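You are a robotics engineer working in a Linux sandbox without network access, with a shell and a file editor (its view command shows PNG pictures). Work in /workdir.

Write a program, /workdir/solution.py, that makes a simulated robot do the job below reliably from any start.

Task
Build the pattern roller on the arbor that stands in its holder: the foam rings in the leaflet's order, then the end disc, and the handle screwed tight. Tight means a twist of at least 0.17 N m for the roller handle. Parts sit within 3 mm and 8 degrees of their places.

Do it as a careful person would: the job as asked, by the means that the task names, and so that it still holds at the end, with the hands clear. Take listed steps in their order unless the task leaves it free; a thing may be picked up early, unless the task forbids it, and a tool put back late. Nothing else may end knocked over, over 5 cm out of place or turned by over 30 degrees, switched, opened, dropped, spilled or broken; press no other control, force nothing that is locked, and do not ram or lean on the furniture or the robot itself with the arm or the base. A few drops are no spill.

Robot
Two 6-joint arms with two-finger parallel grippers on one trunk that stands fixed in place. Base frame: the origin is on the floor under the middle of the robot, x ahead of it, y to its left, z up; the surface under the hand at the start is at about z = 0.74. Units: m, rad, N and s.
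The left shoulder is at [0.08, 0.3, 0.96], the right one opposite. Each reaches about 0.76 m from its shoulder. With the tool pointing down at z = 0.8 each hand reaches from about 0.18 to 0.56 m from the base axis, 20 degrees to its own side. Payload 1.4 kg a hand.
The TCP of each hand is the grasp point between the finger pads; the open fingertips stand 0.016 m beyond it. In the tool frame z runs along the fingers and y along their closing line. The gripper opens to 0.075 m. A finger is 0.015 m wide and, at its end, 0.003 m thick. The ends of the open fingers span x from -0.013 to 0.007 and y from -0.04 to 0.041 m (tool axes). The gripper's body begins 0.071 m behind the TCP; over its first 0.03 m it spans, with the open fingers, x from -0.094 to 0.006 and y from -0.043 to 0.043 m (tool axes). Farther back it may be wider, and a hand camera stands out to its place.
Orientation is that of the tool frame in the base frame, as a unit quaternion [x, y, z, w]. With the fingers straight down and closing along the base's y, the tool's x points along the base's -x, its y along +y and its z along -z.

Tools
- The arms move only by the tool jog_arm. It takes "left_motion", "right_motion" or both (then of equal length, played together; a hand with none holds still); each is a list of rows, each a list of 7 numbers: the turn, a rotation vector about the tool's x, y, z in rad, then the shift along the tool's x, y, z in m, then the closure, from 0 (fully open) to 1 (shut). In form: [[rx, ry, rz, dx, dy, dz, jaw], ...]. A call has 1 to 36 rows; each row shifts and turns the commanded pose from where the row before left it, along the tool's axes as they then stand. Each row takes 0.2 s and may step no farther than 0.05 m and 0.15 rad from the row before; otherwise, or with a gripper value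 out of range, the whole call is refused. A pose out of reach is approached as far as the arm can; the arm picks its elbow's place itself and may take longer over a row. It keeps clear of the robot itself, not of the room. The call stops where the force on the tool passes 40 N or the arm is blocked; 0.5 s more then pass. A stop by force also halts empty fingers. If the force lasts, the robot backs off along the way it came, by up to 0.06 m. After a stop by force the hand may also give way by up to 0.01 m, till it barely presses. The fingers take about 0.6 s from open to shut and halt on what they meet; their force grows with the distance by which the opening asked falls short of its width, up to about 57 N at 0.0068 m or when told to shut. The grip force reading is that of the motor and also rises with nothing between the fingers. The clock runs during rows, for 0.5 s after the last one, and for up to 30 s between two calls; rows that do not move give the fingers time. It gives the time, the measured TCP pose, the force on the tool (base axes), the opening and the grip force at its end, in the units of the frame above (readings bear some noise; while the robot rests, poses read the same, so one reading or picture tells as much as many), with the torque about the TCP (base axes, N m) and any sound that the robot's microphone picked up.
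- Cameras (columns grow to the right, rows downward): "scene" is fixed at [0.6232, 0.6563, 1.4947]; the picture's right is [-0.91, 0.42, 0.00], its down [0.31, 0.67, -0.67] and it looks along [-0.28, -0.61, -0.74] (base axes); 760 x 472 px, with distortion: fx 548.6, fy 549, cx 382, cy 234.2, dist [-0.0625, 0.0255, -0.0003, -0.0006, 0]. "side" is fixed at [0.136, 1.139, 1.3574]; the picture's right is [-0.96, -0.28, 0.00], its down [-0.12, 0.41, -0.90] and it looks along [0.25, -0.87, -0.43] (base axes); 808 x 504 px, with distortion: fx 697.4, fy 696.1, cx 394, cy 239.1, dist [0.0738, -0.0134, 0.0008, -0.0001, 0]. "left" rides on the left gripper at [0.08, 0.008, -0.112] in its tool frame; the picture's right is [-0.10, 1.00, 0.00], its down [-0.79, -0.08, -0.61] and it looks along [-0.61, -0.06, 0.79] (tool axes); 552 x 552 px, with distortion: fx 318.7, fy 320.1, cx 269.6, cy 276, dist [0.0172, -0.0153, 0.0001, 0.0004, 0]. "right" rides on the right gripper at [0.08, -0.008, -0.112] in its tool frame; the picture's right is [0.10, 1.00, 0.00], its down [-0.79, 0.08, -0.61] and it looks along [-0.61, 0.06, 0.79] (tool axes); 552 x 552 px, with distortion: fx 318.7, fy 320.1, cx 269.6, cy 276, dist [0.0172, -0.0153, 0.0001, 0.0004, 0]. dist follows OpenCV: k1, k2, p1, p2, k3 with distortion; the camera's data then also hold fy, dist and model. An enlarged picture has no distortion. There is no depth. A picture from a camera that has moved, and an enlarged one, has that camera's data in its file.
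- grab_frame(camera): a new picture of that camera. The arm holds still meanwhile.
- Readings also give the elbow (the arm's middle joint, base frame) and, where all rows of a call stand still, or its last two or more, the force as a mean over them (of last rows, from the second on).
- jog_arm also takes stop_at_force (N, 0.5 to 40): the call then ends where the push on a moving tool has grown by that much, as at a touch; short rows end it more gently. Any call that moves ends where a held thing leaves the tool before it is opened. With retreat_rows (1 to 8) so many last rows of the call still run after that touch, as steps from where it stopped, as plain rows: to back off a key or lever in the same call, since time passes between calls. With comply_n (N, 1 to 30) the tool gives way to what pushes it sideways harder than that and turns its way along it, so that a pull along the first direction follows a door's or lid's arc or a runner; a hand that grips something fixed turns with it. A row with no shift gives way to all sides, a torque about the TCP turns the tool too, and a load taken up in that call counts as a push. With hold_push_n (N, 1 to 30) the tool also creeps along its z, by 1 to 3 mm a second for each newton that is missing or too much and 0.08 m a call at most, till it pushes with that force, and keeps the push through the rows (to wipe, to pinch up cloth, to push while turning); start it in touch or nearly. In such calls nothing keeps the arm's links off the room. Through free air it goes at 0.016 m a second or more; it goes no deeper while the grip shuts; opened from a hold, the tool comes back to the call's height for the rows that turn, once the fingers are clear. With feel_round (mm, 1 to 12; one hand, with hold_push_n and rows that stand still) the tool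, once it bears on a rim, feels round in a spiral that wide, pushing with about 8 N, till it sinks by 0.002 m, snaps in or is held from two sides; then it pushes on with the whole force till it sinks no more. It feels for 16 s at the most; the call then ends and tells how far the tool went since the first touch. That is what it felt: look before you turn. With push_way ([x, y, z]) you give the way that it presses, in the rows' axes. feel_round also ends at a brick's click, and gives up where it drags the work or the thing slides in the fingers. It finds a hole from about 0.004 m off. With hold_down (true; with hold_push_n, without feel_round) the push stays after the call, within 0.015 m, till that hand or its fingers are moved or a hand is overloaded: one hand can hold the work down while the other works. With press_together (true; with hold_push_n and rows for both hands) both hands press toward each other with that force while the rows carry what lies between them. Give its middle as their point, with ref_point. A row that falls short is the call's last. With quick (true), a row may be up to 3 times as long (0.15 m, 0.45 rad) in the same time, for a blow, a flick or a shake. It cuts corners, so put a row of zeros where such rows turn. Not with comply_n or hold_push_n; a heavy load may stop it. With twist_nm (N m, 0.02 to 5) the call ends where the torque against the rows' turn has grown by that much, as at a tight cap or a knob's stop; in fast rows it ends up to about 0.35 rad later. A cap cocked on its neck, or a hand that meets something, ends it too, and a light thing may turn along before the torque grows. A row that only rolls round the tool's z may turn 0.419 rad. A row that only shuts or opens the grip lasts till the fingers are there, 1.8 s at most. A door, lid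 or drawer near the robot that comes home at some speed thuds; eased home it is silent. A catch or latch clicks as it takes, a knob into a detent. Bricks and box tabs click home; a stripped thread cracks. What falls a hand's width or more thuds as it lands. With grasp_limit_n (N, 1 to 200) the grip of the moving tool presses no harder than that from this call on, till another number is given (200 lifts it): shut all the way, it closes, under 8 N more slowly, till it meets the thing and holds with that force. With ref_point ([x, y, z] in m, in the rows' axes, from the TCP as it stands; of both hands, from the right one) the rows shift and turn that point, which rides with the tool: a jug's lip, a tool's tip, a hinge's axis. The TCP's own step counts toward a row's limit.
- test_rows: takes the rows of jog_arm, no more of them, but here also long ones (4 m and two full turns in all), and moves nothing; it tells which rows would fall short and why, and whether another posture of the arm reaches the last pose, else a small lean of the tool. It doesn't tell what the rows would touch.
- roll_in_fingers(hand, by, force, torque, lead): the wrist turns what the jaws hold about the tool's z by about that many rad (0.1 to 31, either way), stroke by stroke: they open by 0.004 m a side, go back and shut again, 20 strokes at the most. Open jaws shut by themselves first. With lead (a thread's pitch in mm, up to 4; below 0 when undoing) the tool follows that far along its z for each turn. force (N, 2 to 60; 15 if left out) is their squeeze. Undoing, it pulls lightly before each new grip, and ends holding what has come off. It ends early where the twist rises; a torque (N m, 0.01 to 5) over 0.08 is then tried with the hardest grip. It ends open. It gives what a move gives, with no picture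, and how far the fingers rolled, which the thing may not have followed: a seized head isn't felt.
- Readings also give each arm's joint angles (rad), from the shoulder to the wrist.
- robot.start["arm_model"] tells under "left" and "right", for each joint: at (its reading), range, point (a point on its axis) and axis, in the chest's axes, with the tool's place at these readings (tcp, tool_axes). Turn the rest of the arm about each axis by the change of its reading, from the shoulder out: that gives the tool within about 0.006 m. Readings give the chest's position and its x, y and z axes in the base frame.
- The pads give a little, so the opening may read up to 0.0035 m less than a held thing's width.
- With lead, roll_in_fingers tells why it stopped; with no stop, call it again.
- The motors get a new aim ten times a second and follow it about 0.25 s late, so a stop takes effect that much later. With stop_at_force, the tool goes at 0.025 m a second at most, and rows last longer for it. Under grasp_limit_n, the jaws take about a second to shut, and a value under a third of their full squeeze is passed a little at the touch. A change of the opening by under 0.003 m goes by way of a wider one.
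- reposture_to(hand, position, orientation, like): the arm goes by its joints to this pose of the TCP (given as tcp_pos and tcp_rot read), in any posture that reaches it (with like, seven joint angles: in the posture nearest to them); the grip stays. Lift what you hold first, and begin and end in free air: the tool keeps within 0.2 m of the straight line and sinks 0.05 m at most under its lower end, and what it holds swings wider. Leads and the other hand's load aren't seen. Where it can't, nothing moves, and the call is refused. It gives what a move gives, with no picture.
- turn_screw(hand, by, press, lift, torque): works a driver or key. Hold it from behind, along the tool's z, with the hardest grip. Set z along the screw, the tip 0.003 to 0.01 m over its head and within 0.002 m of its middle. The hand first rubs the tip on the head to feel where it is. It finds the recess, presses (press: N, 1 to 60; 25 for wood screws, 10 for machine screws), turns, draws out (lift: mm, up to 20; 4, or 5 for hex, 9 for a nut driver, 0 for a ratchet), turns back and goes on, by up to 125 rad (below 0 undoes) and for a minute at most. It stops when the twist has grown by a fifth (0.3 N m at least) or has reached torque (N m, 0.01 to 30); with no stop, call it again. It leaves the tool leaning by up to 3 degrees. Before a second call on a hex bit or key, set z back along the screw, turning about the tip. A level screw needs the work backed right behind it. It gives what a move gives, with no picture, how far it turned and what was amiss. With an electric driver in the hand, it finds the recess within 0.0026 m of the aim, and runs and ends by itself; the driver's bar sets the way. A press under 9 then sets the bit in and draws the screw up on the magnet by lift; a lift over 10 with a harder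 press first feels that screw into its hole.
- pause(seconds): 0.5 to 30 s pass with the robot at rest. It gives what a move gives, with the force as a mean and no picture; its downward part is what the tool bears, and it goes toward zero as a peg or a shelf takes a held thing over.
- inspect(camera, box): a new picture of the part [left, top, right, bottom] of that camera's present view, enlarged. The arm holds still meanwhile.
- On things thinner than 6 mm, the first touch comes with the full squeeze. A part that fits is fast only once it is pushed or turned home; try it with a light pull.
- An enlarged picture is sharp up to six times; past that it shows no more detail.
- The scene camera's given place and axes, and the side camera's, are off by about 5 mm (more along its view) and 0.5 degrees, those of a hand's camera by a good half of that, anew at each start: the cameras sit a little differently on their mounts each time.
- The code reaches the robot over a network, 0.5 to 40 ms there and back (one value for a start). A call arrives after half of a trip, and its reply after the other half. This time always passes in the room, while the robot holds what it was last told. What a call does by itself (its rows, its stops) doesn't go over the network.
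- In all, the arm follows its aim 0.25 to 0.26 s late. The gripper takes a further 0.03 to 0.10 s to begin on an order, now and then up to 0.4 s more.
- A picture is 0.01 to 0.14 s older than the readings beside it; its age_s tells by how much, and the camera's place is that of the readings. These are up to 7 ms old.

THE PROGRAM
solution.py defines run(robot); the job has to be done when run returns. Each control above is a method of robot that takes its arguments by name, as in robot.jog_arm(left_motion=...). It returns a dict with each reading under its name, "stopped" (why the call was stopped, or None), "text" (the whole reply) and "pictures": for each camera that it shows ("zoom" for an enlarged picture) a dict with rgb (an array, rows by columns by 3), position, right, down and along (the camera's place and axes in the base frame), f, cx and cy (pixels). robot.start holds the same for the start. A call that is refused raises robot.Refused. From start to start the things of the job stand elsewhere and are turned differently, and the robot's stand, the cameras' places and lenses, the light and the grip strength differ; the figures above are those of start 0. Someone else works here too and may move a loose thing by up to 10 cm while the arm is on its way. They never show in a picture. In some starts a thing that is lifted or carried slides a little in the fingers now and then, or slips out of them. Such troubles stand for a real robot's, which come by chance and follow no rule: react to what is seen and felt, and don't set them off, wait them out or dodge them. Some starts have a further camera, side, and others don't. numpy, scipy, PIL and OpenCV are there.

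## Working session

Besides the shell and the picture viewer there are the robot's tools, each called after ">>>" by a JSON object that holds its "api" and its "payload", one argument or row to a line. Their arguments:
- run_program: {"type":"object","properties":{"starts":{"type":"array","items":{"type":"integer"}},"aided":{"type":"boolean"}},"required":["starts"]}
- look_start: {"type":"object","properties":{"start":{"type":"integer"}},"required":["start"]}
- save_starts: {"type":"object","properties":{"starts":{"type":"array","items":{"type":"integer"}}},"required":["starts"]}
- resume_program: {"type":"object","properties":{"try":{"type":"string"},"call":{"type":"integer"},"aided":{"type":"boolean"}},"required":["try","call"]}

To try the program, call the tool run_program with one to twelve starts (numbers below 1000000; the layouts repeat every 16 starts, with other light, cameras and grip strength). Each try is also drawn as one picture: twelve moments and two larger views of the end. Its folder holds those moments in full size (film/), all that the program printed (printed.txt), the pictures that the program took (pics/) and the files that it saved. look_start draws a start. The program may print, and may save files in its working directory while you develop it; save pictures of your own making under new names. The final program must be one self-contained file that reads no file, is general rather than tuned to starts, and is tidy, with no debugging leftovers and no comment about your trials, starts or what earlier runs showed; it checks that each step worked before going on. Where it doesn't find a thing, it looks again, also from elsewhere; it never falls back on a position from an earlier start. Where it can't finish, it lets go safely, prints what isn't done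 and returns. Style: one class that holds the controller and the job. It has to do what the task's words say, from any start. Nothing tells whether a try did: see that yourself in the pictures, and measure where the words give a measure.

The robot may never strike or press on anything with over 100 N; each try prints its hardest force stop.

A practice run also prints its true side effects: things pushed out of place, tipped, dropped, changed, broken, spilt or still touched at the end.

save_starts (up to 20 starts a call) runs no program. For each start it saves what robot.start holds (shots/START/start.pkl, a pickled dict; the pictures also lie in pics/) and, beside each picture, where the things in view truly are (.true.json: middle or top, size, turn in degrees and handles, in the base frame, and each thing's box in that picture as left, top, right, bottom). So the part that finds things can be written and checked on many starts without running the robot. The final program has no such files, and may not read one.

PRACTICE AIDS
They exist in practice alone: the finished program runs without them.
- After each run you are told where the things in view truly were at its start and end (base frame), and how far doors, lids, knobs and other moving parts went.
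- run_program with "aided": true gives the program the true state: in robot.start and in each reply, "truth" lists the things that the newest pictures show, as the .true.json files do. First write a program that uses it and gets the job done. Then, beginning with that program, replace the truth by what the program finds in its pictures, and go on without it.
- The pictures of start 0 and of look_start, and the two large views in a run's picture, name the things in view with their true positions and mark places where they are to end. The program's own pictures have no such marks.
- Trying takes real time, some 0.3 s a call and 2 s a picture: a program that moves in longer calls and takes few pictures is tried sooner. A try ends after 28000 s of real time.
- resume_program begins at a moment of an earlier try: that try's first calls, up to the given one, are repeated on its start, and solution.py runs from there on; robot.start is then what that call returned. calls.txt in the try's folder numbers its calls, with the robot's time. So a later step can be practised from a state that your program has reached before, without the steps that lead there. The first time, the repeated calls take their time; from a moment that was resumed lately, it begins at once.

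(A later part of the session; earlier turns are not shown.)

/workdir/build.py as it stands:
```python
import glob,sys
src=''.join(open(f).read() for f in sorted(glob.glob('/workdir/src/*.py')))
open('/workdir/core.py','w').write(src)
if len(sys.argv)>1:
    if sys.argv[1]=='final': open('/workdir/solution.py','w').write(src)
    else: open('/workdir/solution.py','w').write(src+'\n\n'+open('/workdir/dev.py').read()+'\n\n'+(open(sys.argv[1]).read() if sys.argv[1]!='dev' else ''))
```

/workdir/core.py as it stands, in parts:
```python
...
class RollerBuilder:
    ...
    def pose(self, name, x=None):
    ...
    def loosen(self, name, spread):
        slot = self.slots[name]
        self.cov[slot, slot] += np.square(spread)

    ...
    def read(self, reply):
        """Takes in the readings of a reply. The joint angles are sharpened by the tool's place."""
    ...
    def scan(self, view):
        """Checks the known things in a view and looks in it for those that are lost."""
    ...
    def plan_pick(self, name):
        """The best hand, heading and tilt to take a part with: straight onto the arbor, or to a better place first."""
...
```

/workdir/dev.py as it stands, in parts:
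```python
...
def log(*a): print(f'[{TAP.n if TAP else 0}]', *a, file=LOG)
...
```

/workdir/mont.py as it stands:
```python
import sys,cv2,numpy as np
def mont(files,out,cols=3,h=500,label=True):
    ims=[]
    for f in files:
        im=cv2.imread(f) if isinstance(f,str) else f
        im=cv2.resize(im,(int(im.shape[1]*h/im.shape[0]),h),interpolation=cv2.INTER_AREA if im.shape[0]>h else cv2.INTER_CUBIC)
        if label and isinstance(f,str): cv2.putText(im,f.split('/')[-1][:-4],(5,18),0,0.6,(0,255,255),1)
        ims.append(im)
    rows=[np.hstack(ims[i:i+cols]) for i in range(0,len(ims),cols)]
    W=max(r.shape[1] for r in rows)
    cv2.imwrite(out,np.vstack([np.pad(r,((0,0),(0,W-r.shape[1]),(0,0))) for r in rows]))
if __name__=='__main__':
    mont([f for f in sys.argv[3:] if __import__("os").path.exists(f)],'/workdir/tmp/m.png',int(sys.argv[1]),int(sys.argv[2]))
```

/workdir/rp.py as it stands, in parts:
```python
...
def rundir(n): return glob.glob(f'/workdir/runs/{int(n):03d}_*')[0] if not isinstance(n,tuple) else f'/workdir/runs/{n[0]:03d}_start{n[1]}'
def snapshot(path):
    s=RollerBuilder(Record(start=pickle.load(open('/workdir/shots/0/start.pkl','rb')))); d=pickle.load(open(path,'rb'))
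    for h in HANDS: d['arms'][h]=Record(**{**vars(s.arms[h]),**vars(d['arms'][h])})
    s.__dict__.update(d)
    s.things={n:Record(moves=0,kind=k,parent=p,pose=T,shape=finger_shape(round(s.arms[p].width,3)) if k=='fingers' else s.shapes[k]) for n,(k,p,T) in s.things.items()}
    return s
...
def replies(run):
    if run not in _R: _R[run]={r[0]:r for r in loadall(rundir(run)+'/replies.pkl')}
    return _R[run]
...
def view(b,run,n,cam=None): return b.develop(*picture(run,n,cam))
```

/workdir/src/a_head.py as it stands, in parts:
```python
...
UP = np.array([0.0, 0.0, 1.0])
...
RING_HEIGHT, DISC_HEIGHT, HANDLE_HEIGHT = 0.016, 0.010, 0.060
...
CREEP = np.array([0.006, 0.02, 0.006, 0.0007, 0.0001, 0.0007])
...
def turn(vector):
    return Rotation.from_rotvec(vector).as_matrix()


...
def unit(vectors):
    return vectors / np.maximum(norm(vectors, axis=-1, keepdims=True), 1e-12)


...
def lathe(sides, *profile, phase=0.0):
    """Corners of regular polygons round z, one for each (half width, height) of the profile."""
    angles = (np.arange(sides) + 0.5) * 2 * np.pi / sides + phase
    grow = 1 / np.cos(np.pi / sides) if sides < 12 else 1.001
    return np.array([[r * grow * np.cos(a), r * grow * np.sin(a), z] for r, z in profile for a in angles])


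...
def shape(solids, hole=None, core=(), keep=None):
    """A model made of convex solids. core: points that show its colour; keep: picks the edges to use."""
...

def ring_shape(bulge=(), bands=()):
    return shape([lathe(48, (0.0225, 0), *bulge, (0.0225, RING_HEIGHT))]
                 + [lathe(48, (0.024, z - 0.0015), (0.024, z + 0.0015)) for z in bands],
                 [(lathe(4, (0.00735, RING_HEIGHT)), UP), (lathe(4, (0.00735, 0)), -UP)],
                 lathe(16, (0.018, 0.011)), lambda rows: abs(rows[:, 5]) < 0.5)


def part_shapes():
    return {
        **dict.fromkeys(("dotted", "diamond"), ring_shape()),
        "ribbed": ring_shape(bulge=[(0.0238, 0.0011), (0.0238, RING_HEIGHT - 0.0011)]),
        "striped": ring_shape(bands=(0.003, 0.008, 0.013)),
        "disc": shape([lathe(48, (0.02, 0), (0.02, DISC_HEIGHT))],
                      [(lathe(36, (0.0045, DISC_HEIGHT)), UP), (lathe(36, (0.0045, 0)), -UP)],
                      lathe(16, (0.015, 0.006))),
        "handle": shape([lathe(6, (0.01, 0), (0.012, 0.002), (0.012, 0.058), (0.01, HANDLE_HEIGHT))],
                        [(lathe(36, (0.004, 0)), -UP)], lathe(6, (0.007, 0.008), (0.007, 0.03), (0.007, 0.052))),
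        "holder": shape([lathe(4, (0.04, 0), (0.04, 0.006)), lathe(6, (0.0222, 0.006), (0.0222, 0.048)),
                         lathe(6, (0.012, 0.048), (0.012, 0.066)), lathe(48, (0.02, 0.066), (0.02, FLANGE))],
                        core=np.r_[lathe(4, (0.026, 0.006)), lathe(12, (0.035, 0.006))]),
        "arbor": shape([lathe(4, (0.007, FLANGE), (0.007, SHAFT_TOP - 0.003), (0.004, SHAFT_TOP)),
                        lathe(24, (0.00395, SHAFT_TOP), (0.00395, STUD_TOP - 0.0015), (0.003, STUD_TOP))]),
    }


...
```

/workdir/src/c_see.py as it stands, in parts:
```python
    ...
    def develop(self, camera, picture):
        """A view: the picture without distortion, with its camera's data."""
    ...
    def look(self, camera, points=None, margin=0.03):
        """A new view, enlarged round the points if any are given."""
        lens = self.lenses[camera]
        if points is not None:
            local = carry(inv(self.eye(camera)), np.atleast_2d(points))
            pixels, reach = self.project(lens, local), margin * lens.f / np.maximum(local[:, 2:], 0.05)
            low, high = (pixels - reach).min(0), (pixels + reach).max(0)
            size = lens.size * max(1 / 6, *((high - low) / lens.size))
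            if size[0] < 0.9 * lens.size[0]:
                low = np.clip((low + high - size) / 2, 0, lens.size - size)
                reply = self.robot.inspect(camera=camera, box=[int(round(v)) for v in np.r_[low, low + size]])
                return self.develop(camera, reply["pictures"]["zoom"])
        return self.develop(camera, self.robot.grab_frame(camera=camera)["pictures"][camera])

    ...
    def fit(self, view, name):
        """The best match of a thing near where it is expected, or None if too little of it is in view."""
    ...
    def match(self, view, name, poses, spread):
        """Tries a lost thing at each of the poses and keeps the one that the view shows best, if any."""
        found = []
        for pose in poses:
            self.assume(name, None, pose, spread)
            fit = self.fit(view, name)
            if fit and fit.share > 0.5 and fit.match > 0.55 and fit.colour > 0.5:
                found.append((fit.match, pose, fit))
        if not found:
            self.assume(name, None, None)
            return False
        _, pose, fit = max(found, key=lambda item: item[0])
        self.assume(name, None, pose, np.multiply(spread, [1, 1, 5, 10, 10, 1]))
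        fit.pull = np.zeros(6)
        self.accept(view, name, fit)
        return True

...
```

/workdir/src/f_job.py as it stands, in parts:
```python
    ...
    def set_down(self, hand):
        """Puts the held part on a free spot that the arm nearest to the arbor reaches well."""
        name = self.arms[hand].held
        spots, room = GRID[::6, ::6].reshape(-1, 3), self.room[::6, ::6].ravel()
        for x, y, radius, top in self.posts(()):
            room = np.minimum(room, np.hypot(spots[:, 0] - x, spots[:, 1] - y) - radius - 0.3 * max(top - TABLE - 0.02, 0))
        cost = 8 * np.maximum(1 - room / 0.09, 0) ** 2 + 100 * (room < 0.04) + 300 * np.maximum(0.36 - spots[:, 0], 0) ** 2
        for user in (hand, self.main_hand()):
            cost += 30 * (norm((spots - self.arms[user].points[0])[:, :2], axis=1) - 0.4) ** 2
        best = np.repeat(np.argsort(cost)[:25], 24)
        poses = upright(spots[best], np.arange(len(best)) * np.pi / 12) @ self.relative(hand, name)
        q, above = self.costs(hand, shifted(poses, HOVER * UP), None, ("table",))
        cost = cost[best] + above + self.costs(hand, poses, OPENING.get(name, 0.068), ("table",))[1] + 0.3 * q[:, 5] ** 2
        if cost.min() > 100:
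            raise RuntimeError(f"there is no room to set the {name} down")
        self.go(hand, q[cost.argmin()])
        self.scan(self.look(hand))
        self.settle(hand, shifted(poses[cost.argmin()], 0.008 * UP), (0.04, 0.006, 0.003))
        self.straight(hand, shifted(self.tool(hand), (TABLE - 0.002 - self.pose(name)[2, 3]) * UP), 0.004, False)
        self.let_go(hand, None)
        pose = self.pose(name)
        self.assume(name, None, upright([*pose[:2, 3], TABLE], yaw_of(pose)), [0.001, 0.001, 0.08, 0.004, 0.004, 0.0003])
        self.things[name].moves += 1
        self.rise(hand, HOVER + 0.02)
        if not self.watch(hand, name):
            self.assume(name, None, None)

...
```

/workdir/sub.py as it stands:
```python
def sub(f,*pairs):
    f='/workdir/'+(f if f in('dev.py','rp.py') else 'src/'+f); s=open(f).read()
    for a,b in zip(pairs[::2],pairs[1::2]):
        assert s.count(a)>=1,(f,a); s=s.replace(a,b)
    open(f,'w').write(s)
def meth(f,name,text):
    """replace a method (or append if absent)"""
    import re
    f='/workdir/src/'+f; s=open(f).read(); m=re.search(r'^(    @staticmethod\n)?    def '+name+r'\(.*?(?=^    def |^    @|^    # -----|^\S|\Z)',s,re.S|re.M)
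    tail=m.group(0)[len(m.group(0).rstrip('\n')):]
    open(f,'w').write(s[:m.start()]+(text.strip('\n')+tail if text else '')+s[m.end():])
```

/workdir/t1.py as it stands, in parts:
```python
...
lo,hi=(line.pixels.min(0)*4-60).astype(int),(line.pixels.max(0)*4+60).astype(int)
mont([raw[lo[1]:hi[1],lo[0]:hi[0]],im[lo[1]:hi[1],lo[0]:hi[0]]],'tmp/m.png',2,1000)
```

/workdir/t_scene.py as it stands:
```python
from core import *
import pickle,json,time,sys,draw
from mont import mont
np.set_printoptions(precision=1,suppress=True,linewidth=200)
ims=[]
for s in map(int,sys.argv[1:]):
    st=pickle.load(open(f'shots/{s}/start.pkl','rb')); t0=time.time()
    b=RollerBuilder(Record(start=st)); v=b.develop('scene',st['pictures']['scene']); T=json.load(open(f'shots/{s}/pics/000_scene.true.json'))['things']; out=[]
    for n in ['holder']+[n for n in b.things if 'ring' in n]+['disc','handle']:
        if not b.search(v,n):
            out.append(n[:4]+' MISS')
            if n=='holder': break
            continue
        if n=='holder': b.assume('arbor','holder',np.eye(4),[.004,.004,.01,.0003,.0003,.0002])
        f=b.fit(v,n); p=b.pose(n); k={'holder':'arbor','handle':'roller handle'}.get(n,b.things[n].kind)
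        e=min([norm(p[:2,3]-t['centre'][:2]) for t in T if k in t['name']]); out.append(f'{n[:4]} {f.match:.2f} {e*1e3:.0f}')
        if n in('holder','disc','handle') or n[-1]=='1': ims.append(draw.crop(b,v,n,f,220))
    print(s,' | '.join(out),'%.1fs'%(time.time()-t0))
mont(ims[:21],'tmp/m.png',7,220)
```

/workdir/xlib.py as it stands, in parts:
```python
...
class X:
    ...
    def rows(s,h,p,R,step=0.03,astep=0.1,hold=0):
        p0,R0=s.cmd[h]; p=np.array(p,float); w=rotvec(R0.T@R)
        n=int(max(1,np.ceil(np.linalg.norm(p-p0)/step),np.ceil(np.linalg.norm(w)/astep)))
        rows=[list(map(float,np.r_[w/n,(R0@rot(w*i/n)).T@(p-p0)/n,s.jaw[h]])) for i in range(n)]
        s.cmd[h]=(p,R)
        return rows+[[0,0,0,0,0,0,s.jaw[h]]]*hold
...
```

```bash
cd /workdir && python3 - <<'E'
from rp import *
from mont import mont
import re,time
cases=[]
for run in ((12,13),(12,1)):
    L=open(rundir(run)+'/log.txt').read()
    for n in map(int,re.findall(r'\[(\d+)\] >> mount',L)):
        b=snapshot(rundir(run)+f'/snap/{n:04d}_mount.pkl'); h=[a.held for a in b.arms.values() if a.held][0]
        if 'ribbed' in h: cases.append((b,view(b,run,n),h))
def ribs(N,ph,w,z0,r=.024):
    box=np.array(list(itertools.product((.022,r),(-w,w),(z0,.016-z0))))
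    return shape([lathe(48,(.0225,0),(.0225,.016))]+[box@turn((i+ph)*2*np.pi/N*UP) for i in range(N)],[(lathe(4, (0.00735, RING_HEIGHT)), UP)],lathe(16, (0.018, 0.011)), lambda rows: abs(rows[:, 5]) < 0.5)
def ev(sh):
    o=[]; t=time.time()
    for b,v,h in cases:
        if sh: b.things[h].shape=sh
        b.loosen(h,CREEP*.3); o.append(round(float(b.fit(v,h).match),2))
    return o,round(time.time()-t,2)
print(ev(None))
for N in (20,22,24):
    for ph in (0,.5): print(N,ph,ev(ribs(N,ph,.0015,.001)))
for w in (.0012,.0014,.0015,.0016):
    for z in (.0005,.001,.0015): print(w,z,ev(ribs(24,0,w,z)))
E
```

```text
([0.64, 0.6, 0.54], 0.36)
20 0 ([0.65, 0.63, 0.54], 0.34)
20 0.5 ([0.64, 0.64, 0.56], 0.33)
22 0 ([0.66, 0.61, 0.55], 0.35)
22 0.5 ([0.64, 0.62, 0.52], 0.35)
24 0 ([0.72, 0.78, 0.72], 0.39)
24 0.5 ([0.63, 0.57, 0.47], 0.38)
0.0012 0.0005 ([0.61, 0.56, 0.51], 0.35)
0.0012 0.001 ([0.68, 0.71, 0.66], 0.36)
0.0012 0.0015 ([0.59, 0.58, 0.53], 0.36)
0.0014 0.0005 ([0.57, 0.52, 0.46], 0.4)
0.0014 0.001 ([0.71, 0.78, 0.71], 0.44)
0.0014 0.0015 ([0.57, 0.55, 0.49], 0.26)
0.0015 0.0005 ([0.58, 0.5, 0.47], 0.33)
0.0015 0.001 ([0.72, 0.78, 0.72], 0.34)
0.0015 0.0015 ([0.57, 0.54, 0.5], 0.33)
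0.0016 0.0005 ([0.57, 0.5, 0.48], 0.33)
0.0016 0.001 ([0.69, 0.75, 0.68], 0.34)
0.0016 0.0015 ([0.56, 0.57, 0.5], 0.34)
```

```bash
cd /workdir && python3 - <<'E'
from sub import *
s=open('src/a_head.py').read(); a=s.index('def ring_shape'); z=s.index('def part_shapes')
s=s[:a]+'''def ring_shape(pattern=()):
    """Of a ring, the edges that run round it or round its hole are used."""
    def keep(rows):
        return (norm(rows[:, :2], axis=1) < 0.015) | (abs(np.cross(unit(rows[:, :3] * [1, 1, 0]), rows[:, 3:6])[:, 2]) > 0.9)

    return shape([lathe(48, (0.0225, 0), (0.0225, RING_HEIGHT)), *pattern],
                 [(lathe(4, (0.00735, RING_HEIGHT)), UP), (lathe(4, (0.00735, 0)), -UP)], lathe(16, (0.018, 0.011)), keep)


'''+s[z:]
open('src/a_head.py','w').write(s)
sub('a_head.py','''ring_shape(bulge=[(0.0238, 0.0011), (0.0238, RING_HEIGHT - 0.0011)])''','ring_shape(rib @ turn(angle * UP) for angle in np.radians(range(0, 360, 15)))',
'ring_shape(bands=(0.003, 0.008, 0.013))','ring_shape(lathe(48, (0.024, z), (0.024, z + 0.003)) for z in (0.0015, 0.0065, 0.0115))',
'''def part_shapes():
''','''def part_shapes():
    rib = np.array(list(itertools.product((0.022, 0.024), (-0.0015, 0.0015), (0.001, RING_HEIGHT - 0.001))))
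''')
E
python3 build.py dev; python3 t_scene.py 0 1 4 5 6 7 9 10 11 12 14 15
```

```text
0 hold 0.57 6 | dott 0.86 6 | ribb 0.84 9 | diam 0.86 6 | stri 0.61 8 | diam 0.86 7 | ribb 0.81 6 | dott 0.83 6 | disc 0.65 7 | hand 0.65 4 12.7s
1 hold 0.57 6 | dott 0.90 7 | ribb 0.87 7 | diam 0.90 6 | stri 0.67 8 | diam 0.85 7 | ribb 0.81 6 | dott 0.90 7 | disc 0.80 8 | hand MISS 12.3s
4 hold MISS 10.2s
5 hold 0.58 5 | dott 0.91 5 | ribb 0.83 6 | diam 0.86 5 | stri 0.67 6 | diam 0.85 7 | ribb MISS | dott 0.76 7 | disc 0.74 7 | hand 0.61 5 11.6s
6 hold 0.58 4 | dott 0.88 4 | ribb 0.87 5 | diam 0.90 3 | stri 0.67 4 | diam 0.85 4 | ribb MISS | dott 0.87 4 | disc 0.62 4 | hand 0.59 3 14.0s
7 hold 0.61 8 | dott 0.84 6 | ribb 0.88 7 | diam 0.89 5 | stri 0.67 8 | diam 0.72 10 | ribb MISS | dott 0.85 9 | disc MISS | hand 0.61 7 13.2s
9 hold 0.63 7 | dott 0.83 8 | ribb 0.82 7 | diam 0.86 8 | stri 0.64 7 | diam 0.80 7 | ribb 0.80 9 | dott 0.79 8 | disc MISS | hand 0.55 8 13.3s
10 hold 0.56 5 | dott 0.85 2 | ribb 0.88 3 | diam 0.88 3 | stri MISS | diam 0.84 3 | ribb 0.87 2 | dott 0.81 3 | disc 0.69 2 | hand MISS 11.1s
11 hold 0.66 6 | dott 0.87 3 | ribb 0.82 3 | diam 0.87 2 | stri MISS | diam 0.86 3 | ribb 0.85 3 | dott 0.85 3 | disc 0.62 3 | hand 0.60 1 12.7s
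12 hold 0.59 10 | dott 0.84 9 | ribb 0.82 10 | diam 0.84 8 | stri 0.60 10 | diam 0.75 10 | ribb MISS | dott 0.84 9 | disc 0.62 9 | hand 0.56 9 14.6s
14 hold 0.62 8 | dott 0.88 5 | ribb 0.84 7 | diam 0.87 5 | stri 0.67 6 | diam 0.85 6 | ribb 0.82 6 | dott 0.84 7 | disc 0.67 5 | hand 0.73 6 10.0s
15 hold 0.57 2 | dott 0.90 5 | ribb 0.84 5 | diam 0.87 5 | stri 0.68 4 | diam 0.86 5 | ribb 0.84 3 | dott 0.71 5 | disc 0.69 4 | hand MISS 11.9s
```

```bash
cd /workdir && python3 - <<'E'
from sub import *
sub('c_see.py','fit.match > 0.55 and fit.colour > 0.5','fit.match > (0.5 if name in self.rings else 0.55) and fit.colour > 0.5')
E
python3 build.py dev; python3 - <<'E'
from rp import *
import resource,time
b=snapshot(rundir((12,13))+'/snap/0731_pick.pkl')
print(resource.getrusage(0).ru_maxrss//1024)
st=replies((12,13))[0][3]; t=time.time(); b.scan(b.develop('scene',st['pictures']['scene'])); b.plan_pick('disc')
print(resource.getrusage(0).ru_maxrss//1024,time.time()-t)
cv2.imwrite('tmp/m.png',cv2.resize(np.vstack([b.bare*255,np.clip(b.room*2500,0,255).astype(np.uint8)]),None,fx=2,fy=2))
E
free -m; nproc
```

```text
88
185 1.1827735900878906
               total        used        free      shared  buff/cache   available
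Mem:            3984         320        3537          13         348        3664
Swap:              0           0           0
2
```

View /workdir/tmp/m.png

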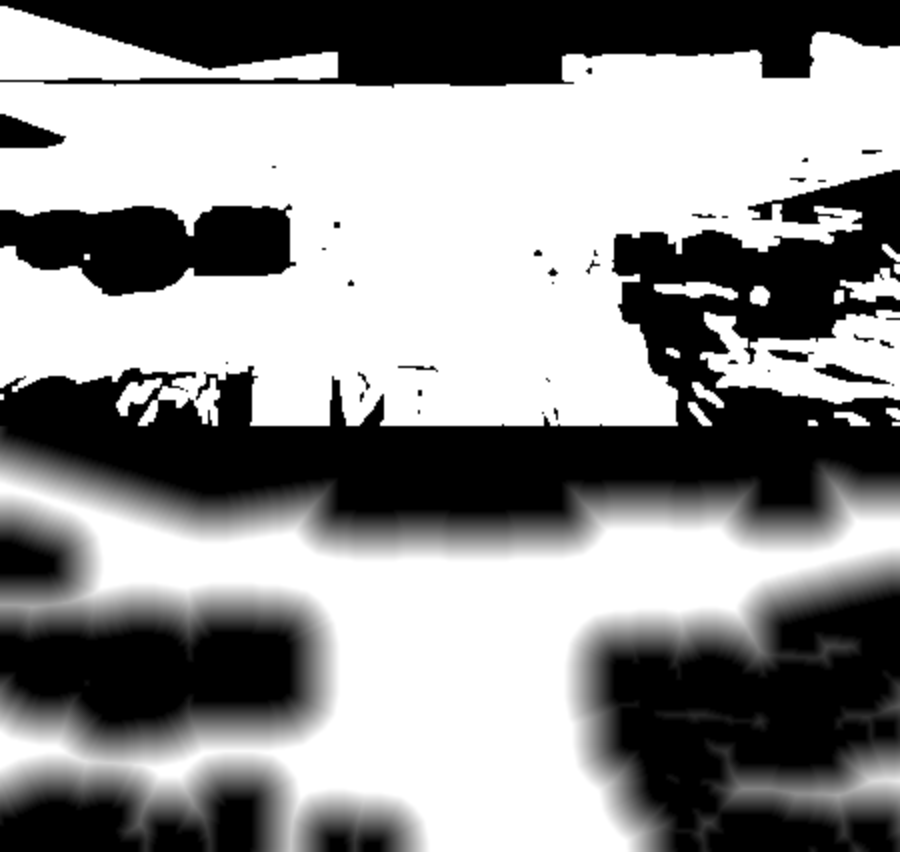

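```bash
cd /workdir && python3 - <<'E'
from sub import *
sub('f_job.py','''100 * (room < 0.04) + 300 * np.maximum(0.36 - spots[:, 0], 0) ** 2
''','''100 * (room < 0.04)
        cost += 100 * (norm(spots - self.pose("holder")[:3, 3], axis=1) > 0.26)
''')
E
python3 build.py dev
```

```text
(no output)
```

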